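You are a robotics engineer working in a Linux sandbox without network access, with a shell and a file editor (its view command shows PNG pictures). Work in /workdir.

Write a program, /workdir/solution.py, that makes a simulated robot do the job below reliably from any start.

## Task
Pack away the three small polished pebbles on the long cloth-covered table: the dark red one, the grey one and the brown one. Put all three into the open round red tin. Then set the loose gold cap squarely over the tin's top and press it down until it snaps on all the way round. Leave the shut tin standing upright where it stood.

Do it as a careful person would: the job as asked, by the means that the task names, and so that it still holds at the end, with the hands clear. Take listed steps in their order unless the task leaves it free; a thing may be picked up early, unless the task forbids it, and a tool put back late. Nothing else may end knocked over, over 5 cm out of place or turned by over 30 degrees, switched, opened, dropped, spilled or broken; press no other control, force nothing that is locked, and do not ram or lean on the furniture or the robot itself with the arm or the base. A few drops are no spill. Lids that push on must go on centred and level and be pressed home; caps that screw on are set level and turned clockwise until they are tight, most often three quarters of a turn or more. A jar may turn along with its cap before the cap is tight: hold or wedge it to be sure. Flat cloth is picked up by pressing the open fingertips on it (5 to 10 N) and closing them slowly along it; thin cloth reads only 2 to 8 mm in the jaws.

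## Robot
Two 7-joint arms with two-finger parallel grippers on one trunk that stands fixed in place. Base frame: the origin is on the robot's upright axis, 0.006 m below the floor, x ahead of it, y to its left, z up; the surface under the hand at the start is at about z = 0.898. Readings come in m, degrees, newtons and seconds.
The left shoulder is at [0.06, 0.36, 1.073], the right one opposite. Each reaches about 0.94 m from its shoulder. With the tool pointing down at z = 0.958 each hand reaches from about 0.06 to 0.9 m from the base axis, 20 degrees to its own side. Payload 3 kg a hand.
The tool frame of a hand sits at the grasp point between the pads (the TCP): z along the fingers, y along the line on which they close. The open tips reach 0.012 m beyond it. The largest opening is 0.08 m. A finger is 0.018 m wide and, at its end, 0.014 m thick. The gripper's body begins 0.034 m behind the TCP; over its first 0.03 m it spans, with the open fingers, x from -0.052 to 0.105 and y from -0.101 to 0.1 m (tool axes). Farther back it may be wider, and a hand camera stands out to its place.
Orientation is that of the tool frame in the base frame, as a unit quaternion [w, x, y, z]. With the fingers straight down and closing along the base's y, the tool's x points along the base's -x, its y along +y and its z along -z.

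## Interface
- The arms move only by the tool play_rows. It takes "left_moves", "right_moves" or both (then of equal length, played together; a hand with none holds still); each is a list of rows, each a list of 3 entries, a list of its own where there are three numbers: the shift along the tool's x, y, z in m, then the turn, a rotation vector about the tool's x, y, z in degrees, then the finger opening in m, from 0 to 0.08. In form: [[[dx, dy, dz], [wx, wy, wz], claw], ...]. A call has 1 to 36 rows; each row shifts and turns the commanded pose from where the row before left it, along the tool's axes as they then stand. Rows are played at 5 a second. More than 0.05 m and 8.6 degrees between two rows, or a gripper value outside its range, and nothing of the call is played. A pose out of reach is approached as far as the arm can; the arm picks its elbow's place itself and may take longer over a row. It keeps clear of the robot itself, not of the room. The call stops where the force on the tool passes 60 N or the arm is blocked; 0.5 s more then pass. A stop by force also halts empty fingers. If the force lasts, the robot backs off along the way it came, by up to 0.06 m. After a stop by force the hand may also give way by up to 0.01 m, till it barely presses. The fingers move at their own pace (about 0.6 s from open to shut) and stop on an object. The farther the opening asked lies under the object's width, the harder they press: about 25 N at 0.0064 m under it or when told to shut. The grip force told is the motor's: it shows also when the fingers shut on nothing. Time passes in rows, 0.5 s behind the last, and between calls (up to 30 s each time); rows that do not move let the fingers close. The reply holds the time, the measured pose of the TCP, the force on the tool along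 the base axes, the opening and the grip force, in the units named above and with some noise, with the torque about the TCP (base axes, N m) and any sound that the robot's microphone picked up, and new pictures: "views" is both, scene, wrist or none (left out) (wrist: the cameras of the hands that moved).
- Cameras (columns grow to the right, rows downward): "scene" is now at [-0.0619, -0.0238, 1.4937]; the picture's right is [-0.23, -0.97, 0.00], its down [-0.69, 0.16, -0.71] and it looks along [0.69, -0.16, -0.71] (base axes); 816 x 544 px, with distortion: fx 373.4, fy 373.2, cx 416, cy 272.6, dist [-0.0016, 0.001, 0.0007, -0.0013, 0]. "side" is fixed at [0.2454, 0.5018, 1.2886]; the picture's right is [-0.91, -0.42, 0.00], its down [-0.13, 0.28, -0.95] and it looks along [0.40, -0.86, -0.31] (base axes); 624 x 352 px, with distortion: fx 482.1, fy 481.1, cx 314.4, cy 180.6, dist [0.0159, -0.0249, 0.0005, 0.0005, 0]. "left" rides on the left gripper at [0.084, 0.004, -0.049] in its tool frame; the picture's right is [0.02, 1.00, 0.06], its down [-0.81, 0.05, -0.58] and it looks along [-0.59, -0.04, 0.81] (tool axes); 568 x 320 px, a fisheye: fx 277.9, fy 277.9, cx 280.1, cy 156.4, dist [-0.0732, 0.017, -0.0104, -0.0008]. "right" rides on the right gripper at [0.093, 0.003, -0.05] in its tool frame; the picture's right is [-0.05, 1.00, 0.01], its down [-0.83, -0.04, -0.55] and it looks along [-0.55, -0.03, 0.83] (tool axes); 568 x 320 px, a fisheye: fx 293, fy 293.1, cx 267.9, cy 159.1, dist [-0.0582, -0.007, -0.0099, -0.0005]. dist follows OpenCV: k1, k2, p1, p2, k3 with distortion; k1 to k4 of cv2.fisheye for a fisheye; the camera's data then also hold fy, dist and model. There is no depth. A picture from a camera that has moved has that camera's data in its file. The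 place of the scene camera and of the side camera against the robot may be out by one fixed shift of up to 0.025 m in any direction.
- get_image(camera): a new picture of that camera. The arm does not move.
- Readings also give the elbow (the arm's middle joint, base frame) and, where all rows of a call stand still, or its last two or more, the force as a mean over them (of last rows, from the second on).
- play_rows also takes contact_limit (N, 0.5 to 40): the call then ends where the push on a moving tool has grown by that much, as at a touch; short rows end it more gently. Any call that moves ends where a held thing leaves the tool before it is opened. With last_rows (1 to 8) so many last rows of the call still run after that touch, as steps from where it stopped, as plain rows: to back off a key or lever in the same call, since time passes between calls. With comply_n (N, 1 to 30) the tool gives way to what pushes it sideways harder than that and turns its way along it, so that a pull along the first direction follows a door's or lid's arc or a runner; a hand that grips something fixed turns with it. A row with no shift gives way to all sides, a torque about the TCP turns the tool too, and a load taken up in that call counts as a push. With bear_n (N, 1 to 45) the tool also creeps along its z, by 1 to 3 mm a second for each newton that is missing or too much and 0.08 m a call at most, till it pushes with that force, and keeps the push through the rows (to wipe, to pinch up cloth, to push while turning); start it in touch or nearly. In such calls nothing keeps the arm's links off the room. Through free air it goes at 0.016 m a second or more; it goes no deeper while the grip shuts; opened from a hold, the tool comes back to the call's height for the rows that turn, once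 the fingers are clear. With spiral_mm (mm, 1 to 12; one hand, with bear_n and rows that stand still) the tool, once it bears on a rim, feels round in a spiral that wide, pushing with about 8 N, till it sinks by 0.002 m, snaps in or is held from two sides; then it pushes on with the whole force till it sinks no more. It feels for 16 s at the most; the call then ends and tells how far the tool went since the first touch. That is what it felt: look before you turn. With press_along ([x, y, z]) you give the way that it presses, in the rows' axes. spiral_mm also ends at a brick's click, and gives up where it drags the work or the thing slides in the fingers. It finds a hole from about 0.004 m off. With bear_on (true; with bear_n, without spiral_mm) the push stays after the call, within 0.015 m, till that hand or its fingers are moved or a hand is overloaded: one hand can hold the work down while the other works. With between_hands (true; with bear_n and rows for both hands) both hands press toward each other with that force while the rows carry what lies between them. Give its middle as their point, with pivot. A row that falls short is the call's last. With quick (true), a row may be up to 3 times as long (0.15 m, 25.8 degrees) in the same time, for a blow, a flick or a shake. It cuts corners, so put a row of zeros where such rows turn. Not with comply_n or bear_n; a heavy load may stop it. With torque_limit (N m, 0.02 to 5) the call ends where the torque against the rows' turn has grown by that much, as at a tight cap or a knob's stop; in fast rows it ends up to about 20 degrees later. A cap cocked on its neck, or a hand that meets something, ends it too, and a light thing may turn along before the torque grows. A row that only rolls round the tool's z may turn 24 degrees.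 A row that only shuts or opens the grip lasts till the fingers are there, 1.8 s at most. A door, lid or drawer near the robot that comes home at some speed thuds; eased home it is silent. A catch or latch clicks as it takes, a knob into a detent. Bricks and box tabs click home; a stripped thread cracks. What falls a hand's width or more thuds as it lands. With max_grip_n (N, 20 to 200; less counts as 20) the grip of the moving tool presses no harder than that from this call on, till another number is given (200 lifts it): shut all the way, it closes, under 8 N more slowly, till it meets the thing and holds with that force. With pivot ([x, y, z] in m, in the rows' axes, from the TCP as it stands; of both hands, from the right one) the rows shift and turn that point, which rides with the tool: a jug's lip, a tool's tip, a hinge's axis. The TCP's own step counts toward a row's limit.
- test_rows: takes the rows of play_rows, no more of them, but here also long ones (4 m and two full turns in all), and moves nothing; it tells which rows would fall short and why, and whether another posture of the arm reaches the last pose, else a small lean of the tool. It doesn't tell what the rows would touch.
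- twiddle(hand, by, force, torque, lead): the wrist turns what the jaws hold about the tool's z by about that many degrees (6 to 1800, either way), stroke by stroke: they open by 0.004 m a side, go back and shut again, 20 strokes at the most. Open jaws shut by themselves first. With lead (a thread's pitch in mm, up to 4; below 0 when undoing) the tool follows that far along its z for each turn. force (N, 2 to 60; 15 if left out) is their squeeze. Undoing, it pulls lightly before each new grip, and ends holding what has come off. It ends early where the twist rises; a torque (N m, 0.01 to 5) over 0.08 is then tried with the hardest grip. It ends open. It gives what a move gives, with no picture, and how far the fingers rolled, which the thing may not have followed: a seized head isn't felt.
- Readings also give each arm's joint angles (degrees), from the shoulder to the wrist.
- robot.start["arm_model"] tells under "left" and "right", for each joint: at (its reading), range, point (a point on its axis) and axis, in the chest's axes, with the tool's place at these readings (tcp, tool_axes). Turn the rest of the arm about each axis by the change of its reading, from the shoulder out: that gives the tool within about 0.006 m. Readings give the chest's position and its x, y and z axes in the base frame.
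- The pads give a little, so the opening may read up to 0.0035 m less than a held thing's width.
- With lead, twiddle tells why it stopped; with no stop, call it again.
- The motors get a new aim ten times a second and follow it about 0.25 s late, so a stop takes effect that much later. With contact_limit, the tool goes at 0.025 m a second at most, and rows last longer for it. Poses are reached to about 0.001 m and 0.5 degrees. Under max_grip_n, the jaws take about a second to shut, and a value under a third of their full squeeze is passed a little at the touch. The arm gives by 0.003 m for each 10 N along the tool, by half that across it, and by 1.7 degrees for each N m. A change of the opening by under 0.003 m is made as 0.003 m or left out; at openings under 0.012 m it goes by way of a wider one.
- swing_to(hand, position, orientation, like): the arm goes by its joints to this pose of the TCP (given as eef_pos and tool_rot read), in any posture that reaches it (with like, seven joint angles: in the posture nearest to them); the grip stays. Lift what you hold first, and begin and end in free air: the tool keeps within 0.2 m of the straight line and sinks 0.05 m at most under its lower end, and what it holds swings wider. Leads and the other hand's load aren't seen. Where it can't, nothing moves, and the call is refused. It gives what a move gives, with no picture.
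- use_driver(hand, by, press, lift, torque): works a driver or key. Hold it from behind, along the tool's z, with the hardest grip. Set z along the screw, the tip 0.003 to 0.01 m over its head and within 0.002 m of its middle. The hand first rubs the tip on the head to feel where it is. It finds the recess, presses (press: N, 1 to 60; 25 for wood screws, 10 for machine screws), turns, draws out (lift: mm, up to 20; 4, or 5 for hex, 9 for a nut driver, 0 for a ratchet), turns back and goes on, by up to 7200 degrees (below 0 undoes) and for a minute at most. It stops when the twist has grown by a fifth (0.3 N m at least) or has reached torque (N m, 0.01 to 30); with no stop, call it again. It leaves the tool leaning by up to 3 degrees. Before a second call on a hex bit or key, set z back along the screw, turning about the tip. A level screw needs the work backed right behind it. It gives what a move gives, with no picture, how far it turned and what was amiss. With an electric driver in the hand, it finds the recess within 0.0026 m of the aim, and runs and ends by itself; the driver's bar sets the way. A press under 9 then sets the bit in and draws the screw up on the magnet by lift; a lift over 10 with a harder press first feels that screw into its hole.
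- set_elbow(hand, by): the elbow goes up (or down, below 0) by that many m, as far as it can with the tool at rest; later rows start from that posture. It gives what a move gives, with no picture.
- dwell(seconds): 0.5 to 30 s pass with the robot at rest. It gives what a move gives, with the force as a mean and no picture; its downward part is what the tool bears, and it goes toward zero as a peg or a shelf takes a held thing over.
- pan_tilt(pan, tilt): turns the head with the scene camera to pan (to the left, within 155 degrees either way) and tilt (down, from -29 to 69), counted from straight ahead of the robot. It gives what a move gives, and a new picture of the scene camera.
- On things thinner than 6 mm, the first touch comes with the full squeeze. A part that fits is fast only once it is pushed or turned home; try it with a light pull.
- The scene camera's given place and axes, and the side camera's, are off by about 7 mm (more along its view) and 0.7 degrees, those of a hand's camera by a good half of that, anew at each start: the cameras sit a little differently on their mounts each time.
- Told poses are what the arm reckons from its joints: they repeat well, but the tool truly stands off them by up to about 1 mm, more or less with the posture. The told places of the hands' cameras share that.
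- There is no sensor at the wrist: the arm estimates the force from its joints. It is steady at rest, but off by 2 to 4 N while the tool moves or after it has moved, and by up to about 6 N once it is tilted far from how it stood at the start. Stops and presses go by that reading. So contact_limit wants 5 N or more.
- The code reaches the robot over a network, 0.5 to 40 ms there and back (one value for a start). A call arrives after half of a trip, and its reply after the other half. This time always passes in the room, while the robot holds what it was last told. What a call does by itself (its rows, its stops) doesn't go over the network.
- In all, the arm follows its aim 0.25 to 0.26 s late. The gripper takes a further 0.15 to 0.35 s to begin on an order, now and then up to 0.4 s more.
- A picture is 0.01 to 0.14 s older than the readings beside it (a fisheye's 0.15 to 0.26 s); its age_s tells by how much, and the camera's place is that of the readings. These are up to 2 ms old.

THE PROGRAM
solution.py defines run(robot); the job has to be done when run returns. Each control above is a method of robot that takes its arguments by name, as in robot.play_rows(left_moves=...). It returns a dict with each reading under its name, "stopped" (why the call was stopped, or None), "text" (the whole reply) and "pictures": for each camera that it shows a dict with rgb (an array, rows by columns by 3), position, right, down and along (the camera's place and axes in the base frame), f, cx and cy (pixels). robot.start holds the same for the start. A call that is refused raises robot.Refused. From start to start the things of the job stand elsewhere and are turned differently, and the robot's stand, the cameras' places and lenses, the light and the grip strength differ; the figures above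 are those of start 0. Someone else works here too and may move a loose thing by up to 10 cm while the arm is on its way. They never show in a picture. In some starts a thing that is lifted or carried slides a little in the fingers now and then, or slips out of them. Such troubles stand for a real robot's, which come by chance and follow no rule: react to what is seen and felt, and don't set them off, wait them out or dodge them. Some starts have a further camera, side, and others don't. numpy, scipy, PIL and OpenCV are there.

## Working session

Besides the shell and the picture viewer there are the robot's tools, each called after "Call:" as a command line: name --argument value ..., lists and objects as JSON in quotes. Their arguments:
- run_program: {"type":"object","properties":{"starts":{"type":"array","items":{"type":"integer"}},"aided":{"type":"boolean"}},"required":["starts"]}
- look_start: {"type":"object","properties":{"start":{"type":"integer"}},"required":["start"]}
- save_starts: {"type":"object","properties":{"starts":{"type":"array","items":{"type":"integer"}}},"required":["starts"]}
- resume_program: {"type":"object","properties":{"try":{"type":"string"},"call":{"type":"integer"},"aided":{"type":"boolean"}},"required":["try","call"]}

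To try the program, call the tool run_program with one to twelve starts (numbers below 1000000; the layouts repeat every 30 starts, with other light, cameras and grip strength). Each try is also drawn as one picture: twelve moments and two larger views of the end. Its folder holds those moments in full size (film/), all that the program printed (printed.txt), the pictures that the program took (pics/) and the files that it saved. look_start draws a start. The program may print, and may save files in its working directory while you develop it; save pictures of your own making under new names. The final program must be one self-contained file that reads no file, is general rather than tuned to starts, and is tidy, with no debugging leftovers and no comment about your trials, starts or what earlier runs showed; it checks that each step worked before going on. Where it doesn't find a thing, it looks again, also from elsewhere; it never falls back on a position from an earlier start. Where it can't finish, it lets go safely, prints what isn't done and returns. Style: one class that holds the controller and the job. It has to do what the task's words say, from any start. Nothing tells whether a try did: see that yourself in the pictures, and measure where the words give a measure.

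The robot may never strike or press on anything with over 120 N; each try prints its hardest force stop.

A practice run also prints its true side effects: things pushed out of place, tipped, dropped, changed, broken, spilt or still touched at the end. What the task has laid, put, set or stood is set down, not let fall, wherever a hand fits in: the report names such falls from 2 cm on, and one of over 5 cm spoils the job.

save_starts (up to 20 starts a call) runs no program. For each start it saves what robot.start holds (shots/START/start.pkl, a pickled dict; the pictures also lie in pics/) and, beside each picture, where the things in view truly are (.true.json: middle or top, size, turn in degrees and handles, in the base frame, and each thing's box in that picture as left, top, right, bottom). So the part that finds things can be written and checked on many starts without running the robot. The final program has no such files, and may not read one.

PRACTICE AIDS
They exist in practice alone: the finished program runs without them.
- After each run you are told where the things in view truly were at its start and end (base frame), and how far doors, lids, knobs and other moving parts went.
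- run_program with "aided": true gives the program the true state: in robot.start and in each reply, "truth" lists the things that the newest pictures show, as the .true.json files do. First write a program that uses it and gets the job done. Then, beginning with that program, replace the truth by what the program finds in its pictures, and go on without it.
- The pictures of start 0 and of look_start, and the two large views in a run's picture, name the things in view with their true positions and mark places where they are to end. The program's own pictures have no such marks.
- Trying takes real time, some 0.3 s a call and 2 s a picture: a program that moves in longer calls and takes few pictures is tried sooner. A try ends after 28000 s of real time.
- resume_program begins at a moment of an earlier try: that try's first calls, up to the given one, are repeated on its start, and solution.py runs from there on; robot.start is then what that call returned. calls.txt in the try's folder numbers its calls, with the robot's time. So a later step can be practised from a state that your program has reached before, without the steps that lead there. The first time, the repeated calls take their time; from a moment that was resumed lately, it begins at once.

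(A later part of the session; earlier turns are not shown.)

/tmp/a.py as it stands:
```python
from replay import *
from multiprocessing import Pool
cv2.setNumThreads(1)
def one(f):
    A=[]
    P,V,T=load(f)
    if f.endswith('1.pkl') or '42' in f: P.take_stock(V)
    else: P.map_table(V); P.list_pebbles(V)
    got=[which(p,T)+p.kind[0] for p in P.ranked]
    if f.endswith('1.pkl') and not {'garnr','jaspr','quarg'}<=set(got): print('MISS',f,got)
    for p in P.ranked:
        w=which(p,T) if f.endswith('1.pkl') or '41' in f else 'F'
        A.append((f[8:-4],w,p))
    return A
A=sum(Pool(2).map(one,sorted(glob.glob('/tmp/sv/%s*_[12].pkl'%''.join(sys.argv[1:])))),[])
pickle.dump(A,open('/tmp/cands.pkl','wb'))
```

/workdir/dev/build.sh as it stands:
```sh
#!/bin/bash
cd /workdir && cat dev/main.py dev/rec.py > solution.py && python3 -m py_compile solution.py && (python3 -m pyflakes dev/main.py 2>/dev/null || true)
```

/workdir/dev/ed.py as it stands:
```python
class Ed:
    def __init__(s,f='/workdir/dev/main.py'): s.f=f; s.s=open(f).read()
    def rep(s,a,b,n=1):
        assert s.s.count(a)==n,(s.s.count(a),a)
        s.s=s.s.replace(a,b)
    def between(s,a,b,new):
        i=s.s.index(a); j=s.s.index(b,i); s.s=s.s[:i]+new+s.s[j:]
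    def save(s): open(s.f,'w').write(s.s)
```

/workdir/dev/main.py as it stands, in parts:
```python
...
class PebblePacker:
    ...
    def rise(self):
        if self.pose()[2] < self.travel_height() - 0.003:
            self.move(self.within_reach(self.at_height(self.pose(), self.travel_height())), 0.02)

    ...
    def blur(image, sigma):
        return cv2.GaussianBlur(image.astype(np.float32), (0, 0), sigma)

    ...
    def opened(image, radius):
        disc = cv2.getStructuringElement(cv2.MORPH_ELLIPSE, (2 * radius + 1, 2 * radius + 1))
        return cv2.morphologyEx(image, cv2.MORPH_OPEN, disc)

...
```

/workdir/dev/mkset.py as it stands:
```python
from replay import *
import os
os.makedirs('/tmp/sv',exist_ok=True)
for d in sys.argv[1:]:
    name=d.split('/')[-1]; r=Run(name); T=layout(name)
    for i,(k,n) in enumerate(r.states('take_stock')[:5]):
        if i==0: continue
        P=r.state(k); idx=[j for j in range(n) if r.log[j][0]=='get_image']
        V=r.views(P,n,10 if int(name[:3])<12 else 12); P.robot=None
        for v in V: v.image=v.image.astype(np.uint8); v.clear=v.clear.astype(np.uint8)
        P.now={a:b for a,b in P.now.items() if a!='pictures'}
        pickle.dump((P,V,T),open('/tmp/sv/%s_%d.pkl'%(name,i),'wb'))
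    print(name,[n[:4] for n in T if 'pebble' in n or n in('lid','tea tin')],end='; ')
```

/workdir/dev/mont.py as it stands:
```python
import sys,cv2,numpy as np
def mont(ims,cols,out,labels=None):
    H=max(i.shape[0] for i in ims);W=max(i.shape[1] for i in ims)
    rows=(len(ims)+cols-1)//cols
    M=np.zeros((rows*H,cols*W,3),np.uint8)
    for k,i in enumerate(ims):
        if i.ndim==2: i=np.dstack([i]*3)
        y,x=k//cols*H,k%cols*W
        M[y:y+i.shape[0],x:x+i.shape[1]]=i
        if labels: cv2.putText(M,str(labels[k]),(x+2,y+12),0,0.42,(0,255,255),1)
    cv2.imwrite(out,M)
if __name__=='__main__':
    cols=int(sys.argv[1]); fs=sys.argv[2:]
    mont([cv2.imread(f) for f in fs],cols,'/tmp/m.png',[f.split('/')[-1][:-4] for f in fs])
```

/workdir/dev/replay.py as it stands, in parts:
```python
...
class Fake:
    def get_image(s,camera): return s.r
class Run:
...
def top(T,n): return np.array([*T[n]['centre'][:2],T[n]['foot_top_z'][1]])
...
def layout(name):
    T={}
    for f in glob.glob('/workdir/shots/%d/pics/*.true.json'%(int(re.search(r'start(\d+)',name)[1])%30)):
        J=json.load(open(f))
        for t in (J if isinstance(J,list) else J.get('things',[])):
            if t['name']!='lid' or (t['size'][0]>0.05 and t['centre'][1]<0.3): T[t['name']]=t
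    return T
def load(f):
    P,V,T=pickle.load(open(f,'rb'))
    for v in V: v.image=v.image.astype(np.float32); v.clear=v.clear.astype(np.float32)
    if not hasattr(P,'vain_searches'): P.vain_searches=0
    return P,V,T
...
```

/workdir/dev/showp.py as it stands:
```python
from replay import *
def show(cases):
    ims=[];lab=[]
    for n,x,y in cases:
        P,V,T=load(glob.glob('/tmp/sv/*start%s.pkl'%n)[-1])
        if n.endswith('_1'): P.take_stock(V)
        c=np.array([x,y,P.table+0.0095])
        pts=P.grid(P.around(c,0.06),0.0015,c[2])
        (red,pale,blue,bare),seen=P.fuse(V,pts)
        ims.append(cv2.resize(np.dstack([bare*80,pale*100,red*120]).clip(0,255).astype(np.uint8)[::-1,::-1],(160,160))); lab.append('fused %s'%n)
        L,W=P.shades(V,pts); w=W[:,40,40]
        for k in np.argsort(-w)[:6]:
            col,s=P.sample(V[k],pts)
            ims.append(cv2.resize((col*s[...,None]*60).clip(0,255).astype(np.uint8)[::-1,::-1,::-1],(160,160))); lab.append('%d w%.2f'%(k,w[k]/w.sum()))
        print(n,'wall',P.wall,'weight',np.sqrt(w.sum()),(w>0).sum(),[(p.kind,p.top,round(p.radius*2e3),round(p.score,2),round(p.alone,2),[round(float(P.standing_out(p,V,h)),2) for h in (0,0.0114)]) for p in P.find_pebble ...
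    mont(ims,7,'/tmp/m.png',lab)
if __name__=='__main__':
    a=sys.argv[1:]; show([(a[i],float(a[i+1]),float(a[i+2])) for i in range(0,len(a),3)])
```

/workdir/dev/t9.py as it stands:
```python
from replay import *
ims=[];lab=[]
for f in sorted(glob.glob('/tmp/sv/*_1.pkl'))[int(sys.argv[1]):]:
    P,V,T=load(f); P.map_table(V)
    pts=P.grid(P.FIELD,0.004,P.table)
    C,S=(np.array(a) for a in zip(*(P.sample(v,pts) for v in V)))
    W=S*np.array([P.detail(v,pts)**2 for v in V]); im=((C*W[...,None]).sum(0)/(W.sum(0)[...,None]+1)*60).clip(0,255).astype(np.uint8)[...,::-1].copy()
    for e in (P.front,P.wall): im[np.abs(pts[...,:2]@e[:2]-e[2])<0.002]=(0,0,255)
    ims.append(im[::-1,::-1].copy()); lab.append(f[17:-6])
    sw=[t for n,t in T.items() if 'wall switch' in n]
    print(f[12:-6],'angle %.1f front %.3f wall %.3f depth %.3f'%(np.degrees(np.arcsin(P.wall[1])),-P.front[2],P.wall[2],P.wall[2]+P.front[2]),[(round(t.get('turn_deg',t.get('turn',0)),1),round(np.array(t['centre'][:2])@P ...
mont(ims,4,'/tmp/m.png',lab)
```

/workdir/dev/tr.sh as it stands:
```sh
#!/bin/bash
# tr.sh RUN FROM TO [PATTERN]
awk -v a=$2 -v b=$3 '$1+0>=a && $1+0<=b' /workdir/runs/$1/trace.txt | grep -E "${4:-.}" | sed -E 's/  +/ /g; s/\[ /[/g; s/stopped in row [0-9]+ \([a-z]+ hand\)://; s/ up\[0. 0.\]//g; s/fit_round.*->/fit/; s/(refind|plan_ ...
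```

```bash
cd /workdir && ./py - <<'E'
from replay import *
for d in sorted(glob.glob('runs/01[01]*')):
    r=Run(d[5:]); out=[]
    for i,(n,k,rep,T) in enumerate(r.log):
        if rep.get('heard'):
            h='left' if 'left_moves' in k else 'right'
            out.append('%d:%s(w%.0f)'%(i+1,rep['heard'],1e3*rep.get(h+'_grip_width',-1)))
    print(d[5:],*out)
E
```

```text
010_start12 225:snap(w0)
010_start13 890:thud(w0)
010_start2 153:snap(w0)
010_start4 156:snap(w0)
010_start6 58:thud(w31) 159:snap(w0)
010_start7 102:thud(w33) 152:snap(w0)
011_start31 56:thud(w30) 185:snap(w0)
011_start33 180:snap(w0)
011_start35 187:snap(w0)
011_start38 187:snap(w0)
011_start39 181:snap(w0)
011_start40 178:snap(w0)
011_start41 296:snap(w68)
011_start42 183:snap(w0) 242:pop(w75) 243:snap(w75) 368:pop(w75) 451:snap(w75)
011_start43 220:snap(w0)
011_start45 178:snap(w0)
011_start46 176:snap(w0)
011_start49 187:snap(w0)
```

```bash
cd /workdir && dev/tr.sh 011_start41 290 312 'creep|move|slip' 190; echo; dev/tr.sh 011_start42 240 245 '.' 230; dev/tr.sh 011_start42 364 370 'creep|move|>' 200; ./py - <<'E'
from replay import *
ims=[];lab=[]
for s in list(range(60,80))+list(range(20)):
    best=None
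    for f in glob.glob('shots/%d/pics/*.true.json'%s):
        J=json.load(open(f))
        for t in (J if isinstance(J,list) else J.get('things',[])):
            if t['name']=='lid' and t['size'][0]>0.05 and t['centre'][1]<0.3:
                b=t['box']
                if not best or b[2]-b[0]>best[0]: best=(b[2]-b[0],f,b)
    if best:
        _,f,b=best; im=cv2.imread(f.replace('.true.json','.png')); w=int(best[0]*1.3)
        ims.append(cv2.resize(cv2.getRectSubPix(im,(w,w),((b[0]+b[2])/2,(b[1]+b[3])/2)),(100,100),interpolation=cv2.INTER_CUBIC)); lab.append(str(s))
mont(ims,10,'/tmp/m.png',lab)
E
```

```text
 290 511.7 = move [0.5954 -0.2252 1.0799 1.5004 -13.3316] 0.001 -> True at [0.5959 -0.2257 1.0794] F[1.5 0.8 1.3] w0.0677 
 290 511.7 = creep [0.5954 -0.2252 1.0799 1.5004 -13.3316] 0.001 8 -> True at [0.5959 -0.2257 1.0794] F[1.5 0.8 1.3] w0.0677 
 291 514.6 = move [0.5854 -0.2255 1.0799 1.5004 -13.3316] 0.001 -> True at [0.5854 -0.226 1.0801] F[1.6 0.3 -0.9] w0.0677 
 291 514.6 = creep [0.5854 -0.2255 1.0799 1.5004 -13.3316] 0.001 8 -> True at [0.5854 -0.226 1.0801] F[1.6 0.3 -0.9] w0.0677 
 292 516.3 = move [0.5831 -0.2255 1.0767 1.5004 -7.3316] 0.001 -> True at [0.5832 -0.2259 1.0766] F[1.1 0.2 0.4] w0.0677 
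 292 516.3 = creep [0.5831 -0.2255 1.0767 1.5004 -7.3316] 0.001 8 -> True at [0.5832 -0.2259 1.0766] F[1.1 0.2 0.4] w0.0677 
 293 518.1 = move [0.5812 -0.2256 1.0732 1.5004 -1.3316] 0.001 -> True at [0.5812 -0.2256 1.073 ] F[-0.2 2.4 -0.3] w0.0677 
 293 518.1 = creep [0.5812 -0.2256 1.0732 1.5004 -1.3316] 0.001 8 -> True at [0.5812 -0.2256 1.073 ] F[-0.2 2.4 -0.3] w0.0677 
 294 519.8 = move [0.5842 -0.2255 1.0715 1.5004 -1.3316] 0.001 -> True at [0.5841 -0.2256 1.0717] F[0.1 2.5 -0.4] w0.0677 
 294 519.8 = creep [0.5842 -0.2255 1.0715 1.5004 -1.3316] 0.001 8 -> True at [0.5841 -0.2256 1.0717] F[0.1 2.5 -0.4] w0.0677 
 295 522.8 = move [0.5842 -0.2255 1.0573 1.5004 -1.3316] 0.001 -> False at [0.5849 -0.2257 1.0655] F[-0.6 -0.2 3.4] w0.0677  
 296 524.5 = move [0.5842 -0.2255 1.0573 1.5004 -1.3316] 0.001 -> False at [0.5842 -0.2256 1.0642] F[0.4 0.3 2.4] w0.0677   snap
 297 525.8 = move [0.5842 -0.2255 1.0573 1.5004 -1.3316] 0.001 -> False at [0.5847 -0.2254 1.0643] F[-0.6 0.9 1.6] w0.0677   
 297 525.8 = creep [0.5842 -0.2255 1.0573 1.5004 -1.3316] 0.001 -> False at [0.5847 -0.2254 1.0643] F[-0.6 0.9 1.6] w0.0677   
 297 525.8 < slip_over -> True 
 299 528.9 = move [0.5847 -0.2254 1.0893 1.6031 -1.2618] 0.005 -> True at [0.5842 -0.2264 1.0889] F[1.2 1.4 0.4] w0.0796 
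 300 530.3 = move [0.5847 -0.2254 1.1103 1.6031 -1.2618] 0.02 -> True at [0.5843 -0.2262 1.1102] F[0.6 -0.4 -0.6] w0.0796 
 306 537.5 = move [0.5834 -0.2255 1.0822 1.5771 0. ] 0.005 -> True at [0.5835 -0.2263 1.0819] F[0.9 -0.5 0.1] w0.0000 
 306 537.5 = creep [0.5834 -0.2255 1.0822 1.5771 0. ] -> True at [0.5835 -0.2263 1.0819] F[0.9 -0.5 0.1] w0.0000 
 307 540.0 = move [0.5834 -0.2255 1.0662 1.5771 0. ] 0.0012 -> False at [0.5827 -0.2261 1.0758] F[1. 2. 1.5] w0.0000  
 308 541.3 = move [0.5834 -0.2255 1.0662 1.5771 0. ] 0.0012 -> False at [0.5831 -0.2259 1.0758] F[-0.1 2. 0.7] w0.0000   
 308 541.3 = creep [0.5834 -0.2255 1.0662 1.5771 0. ] 0.0012 -> False at [0.5831 -0.2259 1.0758] F[-0.1 2. 0.7] w0.0000   
 310 543.8 = move [0.5831 -0.2259 1.0733 1.6035 -0.3469] 0.0015 -> True at [0.5832 -0.2258 1.0757] F[-0.8 1.7 5.1] w0.0000 
 311 545.1 = move [0.5829 -0.226 1.0708 1.6035 -0.3469] 0.0015 -> True at [0.5834 -0.2256 1.0754] F[1. 1.3 11.4] w0.0000 
 312 546.4 = move [0.583 -0.2262 1.0683 1.6035 -0.3469] 0.0015 -> True at [0.5835 -0.2256 1.0753] F[-0.2 1. 16. ] w0.0000 

 240 410.0 = fit <tin [0.5453 0.0458 1.0924] r26.36 h72.1 26 > 
 240 410.0 = refind True <tin [0.5453 0.0458 1.0924] r26.36 h72.1 26 > TRUE 
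 240 410.0 ! set_cap RuntimeError("the cap does not go over the tin's rim")
 240 410.0 ! advance RuntimeError("the cap does not go over the tin's rim")
 240 410.0 > put_aside 
 240 410.0 = best_pose [left,[0.59 -0.12 1.0324 1.0183 -0.6446]] 
 240 410.0 > travel [0.5899 -0.12 1.0286 1.0183 -0.6446]
 242 414.6 = move [0.5899 -0.12 1.0406 1.0183 -0.6446] 0.005 -> False at [0.5903 -0.1191 1.1076] F[1. 0.8 -0.4] w0.0752   pop
 243 415.6 = move [0.5899 -0.12 1.0406 1.0183 -0.6446] 0.005 -> False at [0.5901 -0.1188 1.1078] F[0.4 0.9 0.3] w0.0752   snap
 243 415.6 = creep [0.5899 -0.12 1.0406 1.0183 -0.6446] -> False at [0.5901 -0.1188 1.1078] F[0.4 0.9 0.3] w0.0752   snap
 244 416.9 = grip 0.0952 -> None at [0.5902 -0.1187 1.1078] F[-0.1 1.2 -0.9] 
 245 418.2 = move [0.5901 -0.1188 1.1424 1.0319 -0.5719] 0.02 -> True at [0.5899 -0.1188 1.1417] F[0.2 -0.4 -1.6] 
 245 418.2 > advance 3
 245 418.2 > survey 0.0
 245 418.2 > park 
 365 584.0 > travel [0.6951 0.0132 1.1645 2.6038 -0.2039]
 367 585.6 < look_around -> [view,view,view] 
 367 585.6 = fit <tin [0.6782 0.0112 1.0949] r27.34 h74.8 26 > 
 367 585.6 = refind True <tin [0.6782 0.0112 1.0949] r27.34 h74.8 26 > TRUE 
 367 585.6 = best_pose [right,[0.6782 0.0112 1.0969 -0.0241 -0.2039]] 
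 367 585.6 > travel [0.6782 0.0112 1.0969 -0.0241 -0.2039]
 369 586.9 = fit None 
 369 586.9 = fit None 
 369 586.9 = refind False <tin [0.6782 0.0112 1.0949] r27.34 h74.8 26 > TRUE 
 369 586.9 > look_around 
 369 586.9 > travel [0.5982 0.0113 1.1651 -0.0241 -0.2039]Traceback (most recent call last):
  File "<stdin>", line 9, in <module>
KeyError: 'box'
```

View /tmp/m.png

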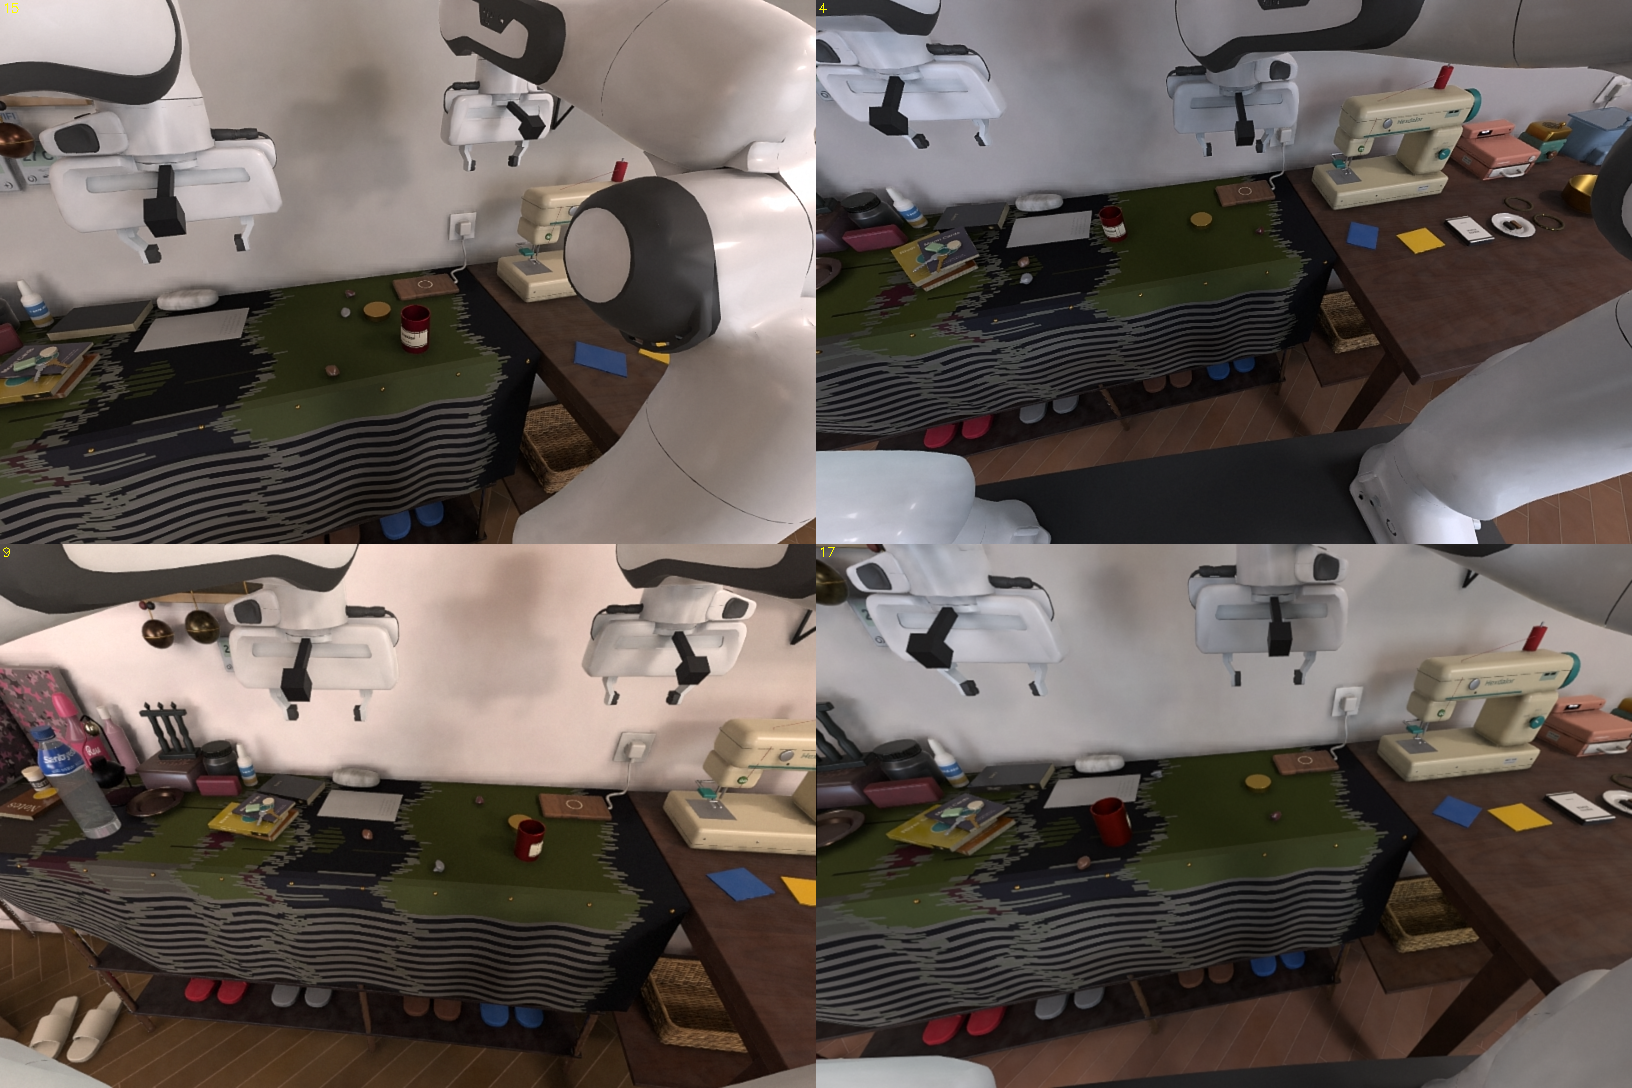

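```bash
cd /workdir && cat > /tmp/e.py <<'E'
from ed import Ed
e=Ed()
e.rep('''            self.now = self.robot.play_rows(**{self.hand + "_moves": rows[first:first + 36]}, **options)
            self.snapped |= "snap" in str(self.now.get("heard"))
''','''            self.now = self.listen(self.robot.play_rows(**{self.hand + "_moves": rows[first:first + 36]}, **options))
''')
e.rep('''    def play(self, rows, **options):''','''    def listen(self, reply):
        """Notes whether the cap was last heard to snap on or to pop off, and passes the reply on."""
        snap, pop = (str(reply.get("heard")).rfind(sound) for sound in ("snap", "pop"))
        if snap != pop:
            self.snapped = snap > pop
        return reply

    def play(self, rows, **options):''')
e.rep('self.robot.get_image(camera=self.hand)["pictures"]','self.listen(self.robot.get_image(camera=self.hand))["pictures"]')
e.rep('''(0.6, 0.08, 0.22, 70, 0), (0.56, 0.02, 0.17, 0, -10),
              (0.63''','''(0.6, 0.08, 0.22, 70, 0),
              (0.56, 0.02, 0.17, 0, -10), (0.63''')
e.rep('''            front, wall = rise.argmax(), rise.argmin()
            options.append((rise[front] - rise[wall], np.append(-normal, -marks[front]), np.append(normal, marks[wall])))
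''','''            front, wall = (np.append(normal, marks[mark]) for mark in (rise.argmax(), rise.argmin()))
            options.append((np.ptp(rise), -front, wall))
''')
e.save()
E
./py /tmp/e.py; dev/build.sh; cat > dev/caps.py <<'E'
from replay import *
ims=[];lab=[]
for s in map(int,sys.argv[1:]):
    best=None
    for f in glob.glob('shots/%d/pics/*.true.json'%s):
        J=json.load(open(f))
        for t in (J if isinstance(J,list) else J.get('things',[])):
            if t['name']=='lid' and t['size'][0]>0.05 and t['centre'][1]<0.3 and 'box' in t:
                b=t['box']
                if not best or b[2]-b[0]>best[0]: best=(b[2]-b[0],f,b)
    if best:
        _,f,b=best; im=cv2.imread(f.replace('.true.json','.png')); w=int(best[0]*1.3)
        ims.append(cv2.resize(cv2.getRectSubPix(im,(w,w),((b[0]+b[2])/2,(b[1]+b[3])/2)),(100,100),interpolation=cv2.INTER_CUBIC)); lab.append(str(s))
mont(ims,10,'/tmp/m.png',lab)
E
./py dev/caps.py $(seq 60 79) $(seq 0 19)
```

```text
(no output)
```

View /tmp/m.png

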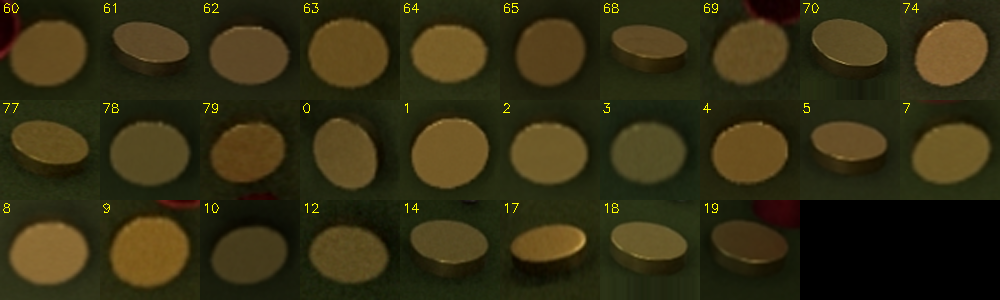

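Call:
run_program --starts '[77,72]'

```text
start 77: the program ran to its end; ended at 743 s after 408 calls; force stops 0; side effects: none; picture: runs/014_start77/film.png
truly, at the start (base frame, m): garnet pebble middle [0.595, -0.115, 0.986], turned -45.0 degrees; tea tin middle [0.552, 0.253, 1.019], turned 90.0 degrees; quartz pebble middle [0.801, 0.198, 0.985], turned 89.0 degrees; jasper pebble middle [0.467, 0.297, 0.985], turned -155.0 degrees; lid middle [0.738, -0.086, 0.984], turned 12.0 degrees; key ring middle [0.599, 0.584, 1.013], turned 9.0 degrees; book middle [0.628, 0.592, 1.005], turned -26.0 degrees
truly, at the end (base frame, m): garnet pebble middle [0.54, 0.265, 0.991], turned 49.0 degrees; tea tin middle [0.551, 0.252, 1.019], turned 91.0 degrees; quartz pebble middle [0.564, 0.257, 0.989], turned 150.0 degrees; jasper pebble middle [0.547, 0.239, 0.991], turned 147.0 degrees; lid middle [0.551, 0.252, 1.058], turned 47.0 degrees; stiff felt patch middle [0.59, -0.563, 0.978], turned 42.0 degrees; key ring middle [0.599, 0.584, 1.013], turned 9.0 degrees; book middle [0.628, 0.592, 1.005], turned -26.0 degrees
truly, parts that move: wall switch craft lamp rocker turns from -5 (shut) to 5 (open) degrees: 5 at the start, 5 to 5 on the way, 5 at the end; wall switch living lamp rocker turns from -5 (shut) to 5 (open) degrees: 5 at the start, 5 to 5 on the way, 5 at the end; copper round bell turns from -14 (shut) to 14 (open) degrees: -0 at the start, -0 to -0 on the way, -0 at the end; sewing machine presser foot lever slides from 0 (shut) to 15 (open) mm: 0 at the start, 0 to 0 on the way, 0 at the end; sewing machine start button slides from 0 (shut) to 3 (open) mm: -0 at the start, -0 to -0 on the way, -0 at the end;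 sewing machine needle bar slides from 0 (shut) to 21 (open) mm: 0 at the start, 0 to 0 on the way, 0 at the end
Setback: not all of the pebbles were found
Setback: not all of the pebbles were found
Setback: not all of the pebbles were found
Setback: not all of the pebbles were found
Setback: not all of the pebbles were found
Setback: the cap slipped out of the fingers
The three pebbles are in the tin and its cap has snapped on.
cpu 97 s, robot 743 s, 408 calls

start 72: the program ran to its end; ended at 360 s after 203 calls; force stops 0; side effects: none; picture: runs/014_start72/film.png
truly, at the start (base frame, m): garnet pebble middle [0.583, -0.222, 1.03], turned 54.0 degrees; tea tin middle [0.667, 0.068, 1.067], turned -95.0 degrees; quartz pebble middle [0.757, 0.243, 1.029], turned 113.0 degrees; jasper pebble middle [0.726, 0.4, 1.029], turned 128.0 degrees
truly, at the end (base frame, m): garnet pebble middle [0.66, 0.046, 1.038], turned -136.0 degrees; tea tin middle [0.665, 0.066, 1.067], turned -94.0 degrees; quartz pebble middle [0.676, 0.075, 1.033], turned -31.0 degrees; jasper pebble middle [0.649, 0.067, 1.037], turned 56.0 degrees; stiff felt patch middle [0.505, -0.632, 1.022], turned 2.0 degrees; lid middle [0.665, 0.066, 1.108], turned 55.0 degrees
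truly, parts that move: wall switch craft lamp rocker turns from -5 (shut) to 5 (open) degrees: 5 at the start, 5 to 5 on the way, 5 at the end; wall switch living lamp rocker turns from -5 (shut) to 5 (open) degrees: 5 at the start, 5 to 5 on the way, 5 at the end; sewing machine presser foot lever slides from 0 (shut) to 16 (open) mm: 0 at the start, 0 to 0 on the way, 0 at the end; sewing machine start button slides from 0 (shut) to 3 (open) mm: -0 at the start, -0 to -0 on the way, -0 at the end; sewing machine needle bar slides from 0 (shut) to 21 (open) mm: 0 at the start, 0 to 0 on the way, 0 at the end; copper round bell turns from -14 (shut) to 14 (open) degrees: -0 at the start, -0 to -0 on the way, -0 at the end
The three pebbles are in the tin and its cap has snapped on.
cpu 35 s, robot 360 s, 203 calls
```

```bash
cd /workdir && ./py dev/mkset.py runs/014*; grep -A3 "take_stock" runs/014_start77/trace.txt | grep -E "^[rg]\[|take_stock" | sed -E 's/  +/ /g' | cut -c1-150; grep -h -A2 take_stock runs/014*/trace.txt | grep '^<' | sed -E 's/.*(<...).* ([0-9]+\/.*) >/\1 \2/' | tr '\n' ' '; grep -n "slipped" runs/014_start77/trace.txt | head -1; ./py dev/showp.py 77_1 0.801 0.198 77_2 0.801 0.198 77_1 0.467 0.297
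```

```text
014_start72 ['garn', 'tea ', 'quar', 'jasp', 'lid']; 014_start77 ['garn', 'tea ', 'quar', 'jasp', 'lid'];  35 48.6 = take_stock [view,view,view,view] -> None 
g[0.802 0.197]0.80 r[ 0.592 -0.115]0.79 r[0.466 0.298]0.45 g[0.734 0.511]0.33 g[0.544 0.155]0.31 g[ 0.522 -0.351]0.28 g[0.628 0.187]0.27
 40 75.0 = take_stock [view,view,view,view] -> None 
g[0.802 0.197]0.80 r[ 0.592 -0.115]0.79 r[0.466 0.298]0.45 g[0.734 0.511]0.32 g[0.544 0.155]0.31 g[ 0.522 -0.351]0.28 g[0.628 0.186]0.27
 117 211.6 = take_stock [view,view,view,view] -> None 
r[0.466 0.298]0.35 g[0.734 0.511]0.34 g[0.543 0.156]0.31 g[0.627 0.188]0.30 g[0.678 0.52 ]0.21 g[ 0.593 -0.306]0.19 g[0.546 0.439]0.19
 145 264.9 = take_stock [view,view,view,view] -> None 
g[0.732 0.509]0.39 r[0.465 0.298]0.33 g[0.543 0.156]0.30 g[0.627 0.188]0.30 g[ 0.593 -0.305]0.22 g[0.857 0.322]0.22 g[0.863 0.191]0.20
 173 319.1 = take_stock [view,view,view,view] -> None 
r[0.466 0.298]0.45 g[0.676 0.452]0.37 g[0.544 0.155]0.33 g[0.734 0.511]0.32 g[0.627 0.186]0.28 r[0.441 0.501]0.21 g[ 0.593 -0.305]0.20
 201 372.5 = take_stock [view,view,view,view] -> None 
r[0.466 0.298]0.38 g[0.733 0.511]0.33 g[0.628 0.189]0.32 g[0.543 0.156]0.31 g[0.596 0.465]0.29 g[0.621 0.472]0.23 g[ 0.598 -0.311]0.22
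 229 426.1 = take_stock [view,view,view,view] -> None 
g[0.732 0.509]0.38 r[0.466 0.298]0.38 g[0.543 0.156]0.30 g[0.628 0.188]0.28 g[ 0.598 -0.312]0.21 g[0.68 0.52]0.19 g[0.858 0.321]0.18
 257 479.9 = take_stock [view,view,view,view] -> None 
r[0.465 0.298]0.47 g[0.544 0.155]0.31 g[0.734 0.512]0.29 g[0.627 0.186]0.28 g[ 0.523 -0.351]0.27 g[0.494 0.452]0.23 r[0.441 0.492]0.19
 308 566.8 = take_stock [view,view,view,view] -> None 
g[0.733 0.511]0.35 g[0.544 0.156]0.33 g[0.628 0.188]0.33 g[ 0.594 -0.306]0.22 g[0.804 0.258]0.21 g[0.541 0.431]0.19 g[0.678 0.52 ]0.19
 354 652.9 = take_stock [view,view,view,view] -> None 
g[0.731 0.509]0.42 g[0.627 0.188]0.30 g[0.543 0.156]0.28 g[0.864 0.193]0.24 g[0.679 0.515]0.23 g[0.859 0.321]0.20 g[ 0.598 -0.311]0.20
<tin 385/0.77 <cap 147/0.26 <tin 389/0.78 <cap 147/0.26 <tin 367/0.78 <cap 143/0.27 <tin 335/0.77 <cap 224/0.41 <tin 336/0.77 <cap 221/0.40 <tin 390/0.73 <cap 245/0.47 <tin 373/0.66 <cap 160/0.32 <tin 360/0.77 <cap 216/0.42 <tin 389/0.74 <cap 199/0.39 <tin 361/0.63 <cap 182/0.36 <tin 362/0.78 <cap 230/0.44 <tin 377/0.74 <cap 158/0.33 <tin 350/0.62 <cap 225/0.39 460: 324  601.4   ! travel RuntimeError('the cap slipped out of the fingers')
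77_1 wall [0.99 0.11 0.92] weight 1090.7754702654609 7 [('grey', array([0.8 , 0.2 , 0.99]), 33, np.float64(0.92), 1, [0.41, 0.6])]
77_2 wall [0.99 0.11 0.92] weight 1011.0524361393769 7 []
77_1 wall [0.99 0.11 0.92] weight 1485.8456951403462 6 [('reddish', array([0.47, 0.3 , 0.99]), 29, np.float64(0.76), np.float64(0.71), [0.47, 0.52])]
```

View /tmp/m.png

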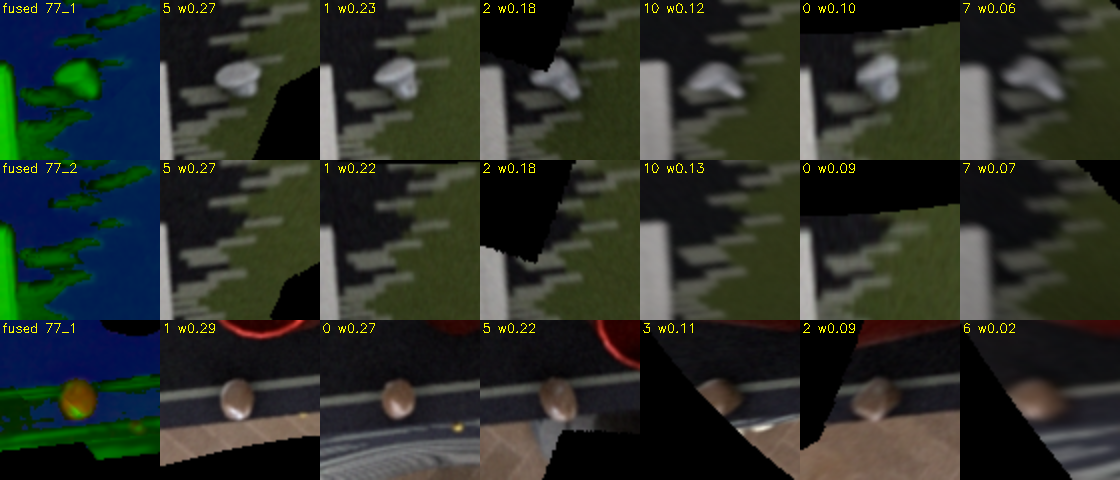

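```bash
cd /workdir && dev/tr.sh 014_start77 316 326 'move|grip|refind|travel' 250; grep -A2 take_stock runs/014_start77/trace.txt | tail -2; ./py - <<'E'
from replay import *
r=Run('014_start77')
for i in (322,323,324): print(r.log[i][2]['text'][:330].replace('\n',' | '),r.log[i][2].get('heard'))
E
```

```text
 316 587.5 = move [0.7374 -0.086 1.0176 136.9862 -15. ] 0.005 -> True at [0.7382 -0.0895 1.0162] F[-0.9 1.6 -1.1] 
 317 588.6 = move [0.7374 -0.086 1.0176 136.9862 -15. ] -> True at [0.7374 -0.0872 1.0174] F[-0.5 1.1 -0.5] 
 318 589.7 = move [0.7374 -0.086 1.0176 136.9862 -15. ] -> True at [0.7379 -0.0861 1.0173] F[-1.1 1.3 -0.4] 
 319 592.5 = move [0.7374 -0.086 0.9931 136.9862 -15. ] 0.003 -> True at [0.7378 -0.0857 0.9929] F[-1.3 1.8 0.2] 
 321 595.2 = grip 0 -> None at [0.7377 -0.0857 0.9929] F[-1.3 1.7 0.2] w0.0696 
 322 597.2 = move [0.7374 -0.086 1.0281 136.9862 -15. ] 0.008 -> True at [0.7373 -0.0852 1.0279] F[0.2 2.2 -0.1] w0.0696 
 323 599.1 = move [0.7374 -0.086 1.1128 136.9862 -15. ] 0.02 -> True at [0.7377 -0.0849 1.1128] F[-0.8 2. 0.1] w0.0688 
 323 599.1 > travel [0.5507 0.2536 1.0667 227.0951 -15.2259]
 324 601.4 ! travel RuntimeError('the cap slipped out of the fingers')
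 325 602.7 = grip 0.0622 -> None at [0.6189 0.1343 1.1115] F[0.6 0.9 0.6] w0.0624 
 326 605.4 = move [0.52 -0.2 1.1955 194.3991 -14.9054] 0.04 -> True at [0.5203 -0.1995 1.1952] F[-0.5 0.9 -0.7] w0.0624 
<tin [0.5509 0.2539 1.0621] r33.40 h86.6 up[0. 0.] 350/0.62 >
<cap [0.6412 0.1182 0.9925] r34.90 h16.6 up[ 0.001 -0.02 ] 225/0.39 >
t: 599.1 | left_eef_pos: [0.3797, 0.3397, 1.2759] | left_tool_rot: [0.001, -0.001, 1.0, 0.001] | left_contact_force: [-0.7, 0.2, 0.4] | left_mean force: [-0.59, 0.21, 0.41] | left_moment: [0.06, 0.0, 0.0] | left_grip_width: 0.0796 | left_grasp_force: 0.0 | left_joint angles: [-127.7, 49.3, 152.6, 124.3, -21.0, 100.9, 29.5] | left_elbow: [-0.0271, None
t: 601.4 | left_eef_pos: [0.3796, 0.3398, 1.2759] | left_tool_rot: [0.001, -0.001, 1.0, 0.001] | left_contact_force: [-0.5, 0.7, 0.2] | left_moment: [-0.03, 0.09, -0.01] | left_grip_width: 0.0796 | left_grasp_force: 0.1 | left_joint angles: [-127.7, 49.3, 152.5, 124.3, -21.0, 100.9, 29.5] | left_elbow: [-0.0271, 0.535, 1.3349] | right_eef_pos: [0 None
t: 602.7 | left_eef_pos: [0.3797, 0.3397, 1.2759] | left_tool_rot: [0.001, -0.001, 1.0, 0.001] | left_contact_force: [-0.5, 0.6, 0.2] | left_mean force: [-0.53, 0.54, 0.19] | left_moment: [-0.01, 0.09, 0.0] | left_grip_width: 0.0796 | left_grasp_force: 0.2 | left_joint angles: [-127.7, 49.3, 152.5, 124.3, -21.0, 100.9, 29.5] | left_elbow: [-0.027 None
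```

```bash
cd /workdir && cat > /tmp/e.py <<'E'
from ed import Ed
e=Ed()
e.rep('"reddish": 3 * np.maximum','"reddish": 4.5 * np.maximum')
e.rep("plain = (red < 0.3) & ((bare > 0) | (np.abs(blue - 0.95) < 0.15))","plain = (red < 0.45) & ((bare > 0) | (pale < 0.7) | (np.abs(blue - 0.95) < 0.2))")
e.rep('0.3 < tint < 4 if kind == "reddish" else tint < 0.3','0.45 < tint < 6 if kind == "reddish" else tint < 0.45')
e.rep("outline=spots - spots.mean(0), score=contrast * shape,\n                        alone=","outline=spots - spots.mean(0), tint=tint,\n                        score=min(contrast, 1.2) * shape, alone=")
e.rep("np.sqrt(patch.score * raised) * min(1, raised / flat) * patch.alone * 0.88 ** misses","np.sqrt(patch.score * min(raised, 1)) * min(1, raised / flat) * patch.alone * 0.88 ** misses")
e.save()
E
./py /tmp/e.py
sed -i 's/^    else: P.map_table(V); P.list_pebbles(V)/    else: P.map_table(V)\n    P.ranked=P.rank_pebbles(V)/' /tmp/a.py
sed -i "s/^    if not hasattr(P,'vain_searches').*/&\n    if not hasattr(P,'missed'): P.missed=[]/" dev/replay.py
sed -i "s/ or '41' in f else/ or '41' in f or '77' in f else/" /tmp/a.py
cat > /tmp/b.py <<'E'
from replay import *
A=pickle.load(open('/tmp/cands.pkl','rb'))
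for _,_,p in A: p.f=[getattr(p,k,0) for k in ('tint','alone','score')]
for kind in ('grey','reddish'):
    print(kind,'weak true')
    for n,w,p in sorted([a for a in A if a[1]!='F' and a[2].kind==kind],key=lambda a:a[2].score)[:5]: print(' ',n[9:],w,p.top[:2],np.array(p.f))
    print(kind,'strong false')
    for n,w,p in sorted([a for a in A if a[1]=='F' and a[2].kind==kind],key=lambda a:-a[2].score)[:7]: print(' ',n[9:],p.top[:2],np.array(p.f))
E
cp /tmp/a.py dev/bench_a.py; cp /tmp/b.py dev/bench_b.py; time ./py /tmp/a.py; ./py /tmp/b.py
```

```text
grey weak true
  43_1 quar [ 0.63 -0.11] [0.  1.  0.7]
  31_1 quar [ 0.45 -0.25] [0.   1.   0.75]
  77_1 quar [0.8 0.2] [0.   1.   0.75]
  72_1 quar [0.76 0.24] [0.   1.   0.76]
  7_1 quar [0.86 0.08] [0.   1.   0.76]
grey strong false
  39_2 [0.59 0.03] [0.   1.   0.41]
  43_2 [0.68 0.04] [0.   1.   0.41]
  6_2 [0.68 0.15] [0.  1.  0.4]
  43_1 [0.68 0.04] [0.  1.  0.4]
  43_2 [0.59 0.03] [0.  1.  0.4]
  39_2 [0.67 0.04] [0.   1.   0.39]
  0_1 [ 0.79 -0.49] [0.28 0.92 0.38]
reddish weak true
  12_1 jasp [0.73 0.41] [1.46 1.   0.73]
  77_2 jasp [0.47 0.3 ] [1.45 1.   0.79]
  77_1 jasp [0.47 0.3 ] [1.56 1.   0.92]
  42_1 jasp [0.73 0.4 ] [1.97 1.   0.98]
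  33_1 garn [ 0.63 -0.18] [1.66 1.   1.  ]
reddish strong false
  38_1 [0.47 0.44] [2.45 1.   0.78]
  4_2 [0.45 0.48] [2.86 0.84 0.78]
  45_1 [0.54 0.35] [2.83 0.92 0.75]
  40_1 [0.41 0.46] [2.66 1.   0.73]
  0_1 [0.52 0.33] [2.39 1.   0.73]
  6_1 [0.52 0.47] [2.28 1.   0.71]
  49_1 [0.52 0.56] [5.16 1.   0.65]
real	2m31.184s
user	4m48.801s
sys	0m7.846s
```

```bash
cd /workdir && ./py dev/showp.py 38_1 0.47 0.44 45_1 0.54 0.35 49_1 0.52 0.56
```

```text
38_1 wall [1.   0.04 0.88] weight 765.6990457846307 2 [('reddish', array([0.47, 0.44, 0.91]), 28, np.float64(0.78), 1, [0.72, 0.79]), ('grey', array([0.45, 0.44, 0.91]), 40, np.float64(0.38), np.float64(0.14), [0.37, 0.38])]
45_1 wall [ 0.99 -0.12  0.93] weight 789.7063290032227 4 [('reddish', array([0.54, 0.35, 0.99]), 33, np.float64(0.93), np.float64(0.95), [0.85, 0.8])]
49_1 wall [1.   0.1  0.89] weight 554.443776228615 2 [('reddish', array([0.52, 0.56, 0.91]), 38, np.float64(0.52), 1, [0.73, 0.73])]
```

View /tmp/m.png

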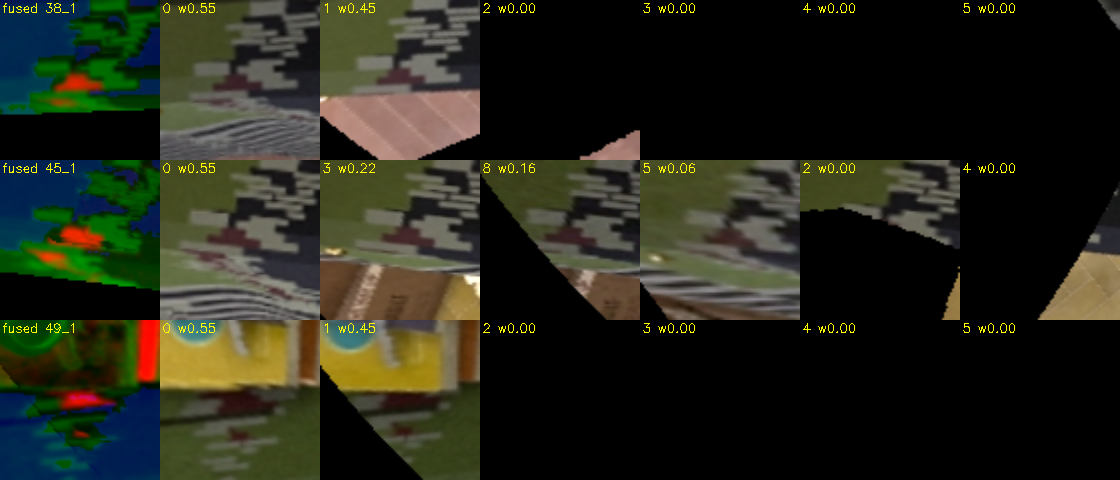

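```bash
cd /workdir && cat > /tmp/e.py <<'E'
from ed import Ed
e=Ed()
e.between("        plain = (red < 0.45)","            lift = self.opened(","""        found = []
        for kind, layer, share, ground in (("reddish", self.blur(red, 0.8), 0.45, (bare > 0) | (pale > 1.4)),
                                           ("grey", pale, 0.65, bare)):
""")
e.between("                if coloured and narrow","        return found","""                if coloured and narrow > 0.013 and 0.018 < long < 0.05 and ring.any():
                    shape = np.exp(-(np.log(np.sqrt(narrow * long) / 0.024) / 0.45) ** 2) * min(1, 1.5 * narrow / long)
                    alone = (min(1, ground[ring].mean() / 0.58) * min(1, np.mean(red[ring] < 0.45) / 0.9)) ** 2.5
                    found.append(SimpleNamespace(
                        kind=kind, top=np.append(spots.mean(0), self.table + self.PEBBLE_HEIGHT), radius=long / 2,
                        height=self.PEBBLE_HEIGHT, up=self.UP, outline=spots - spots.mean(0), tint=ground[ring].mean(),
                        score=min(contrast, 1.2) * shape, alone=alone))
""")
e.rep("(colour.max(-1) < 0.7)","(colour[..., :2].max(-1) < 0.8)")
e.save()
E
./py /tmp/e.py; time ./py /tmp/a.py; ./py /tmp/b.py; ./py dev/t9.py 10
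```

```text
grey weak true
  43_1 quar [ 0.63 -0.11] [1.  1.  0.7]
  31_1 quar [ 0.45 -0.25] [0.98 1.   0.75]
  77_1 quar [0.8 0.2] [0.79 1.   0.75]
  72_1 quar [0.76 0.24] [0.64 1.   0.76]
  7_1 quar [0.86 0.08] [0.97 1.   0.76]
grey strong false
  12_2 [0.88 0.17] [0.5  0.67 0.46]
  41_2 [0.78 0.2 ] [0.59 1.   0.41]
  39_2 [0.59 0.03] [0.83 1.   0.41]
  43_2 [0.68 0.04] [0.91 1.   0.41]
  6_2 [0.68 0.15] [0.92 1.   0.4 ]
  43_1 [0.68 0.04] [0.91 1.   0.4 ]
  43_2 [0.59 0.03] [0.84 1.   0.4 ]
reddish weak true
  12_1 jasp [0.73 0.41] [0.61 1.   0.73]
  77_2 jasp [0.47 0.3 ] [0.68 1.   0.79]
  77_1 jasp [0.47 0.3 ] [0.68 1.   0.92]
  42_1 jasp [0.73 0.4 ] [0.61 1.   0.98]
  33_1 garn [ 0.63 -0.18] [1. 1. 1.]
reddish strong false
  45_2 [0.94 0.58] [0.6  0.88 0.7 ]
  2_2 [0.79 0.61] [0.62 0.93 0.57]
  12_1 [0.69 0.53] [0.67 0.75 0.54]
  0_1 [0.63 0.37] [0.55 0.43 0.44]
  35_2 [0.94 0.55] [0.62 1.   0.39]
  31_1 [0.63 0.37] [0.49 0.66 0.36]
  40_1 [0.41 0.46] [0.44 0.49 0.35]
start39 angle -4.0 front 0.520 wall 0.924 depth 0.404 []
start40 angle 7.0 front 0.456 wall 0.896 depth 0.440 [(0, np.float64(0.006))]
start41 angle 4.5 front 0.448 wall 0.888 depth 0.440 []
start42 angle -2.2 front 0.532 wall 0.984 depth 0.452 []
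start43 angle -4.8 front 0.512 wall 0.960 depth 0.448 []
start45 angle -6.2 front 0.492 wall 0.924 depth 0.432 []
start46 angle 1.0 front 0.544 wall 0.948 depth 0.404 []
start49 angle 5.8 front 0.496 wall 0.892 depth 0.396 [(0, np.float64(0.003))]
start72 angle -2.2 front 0.532 wall 0.988 depth 0.456 []
start77 angle 6.2 front 0.480 wall 0.924 depth 0.444 []
real	2m33.187s
user	4m49.208s
sys	0m7.916s
```

```bash
cd /workdir && dev/build.sh
```

```text
(no output)
```

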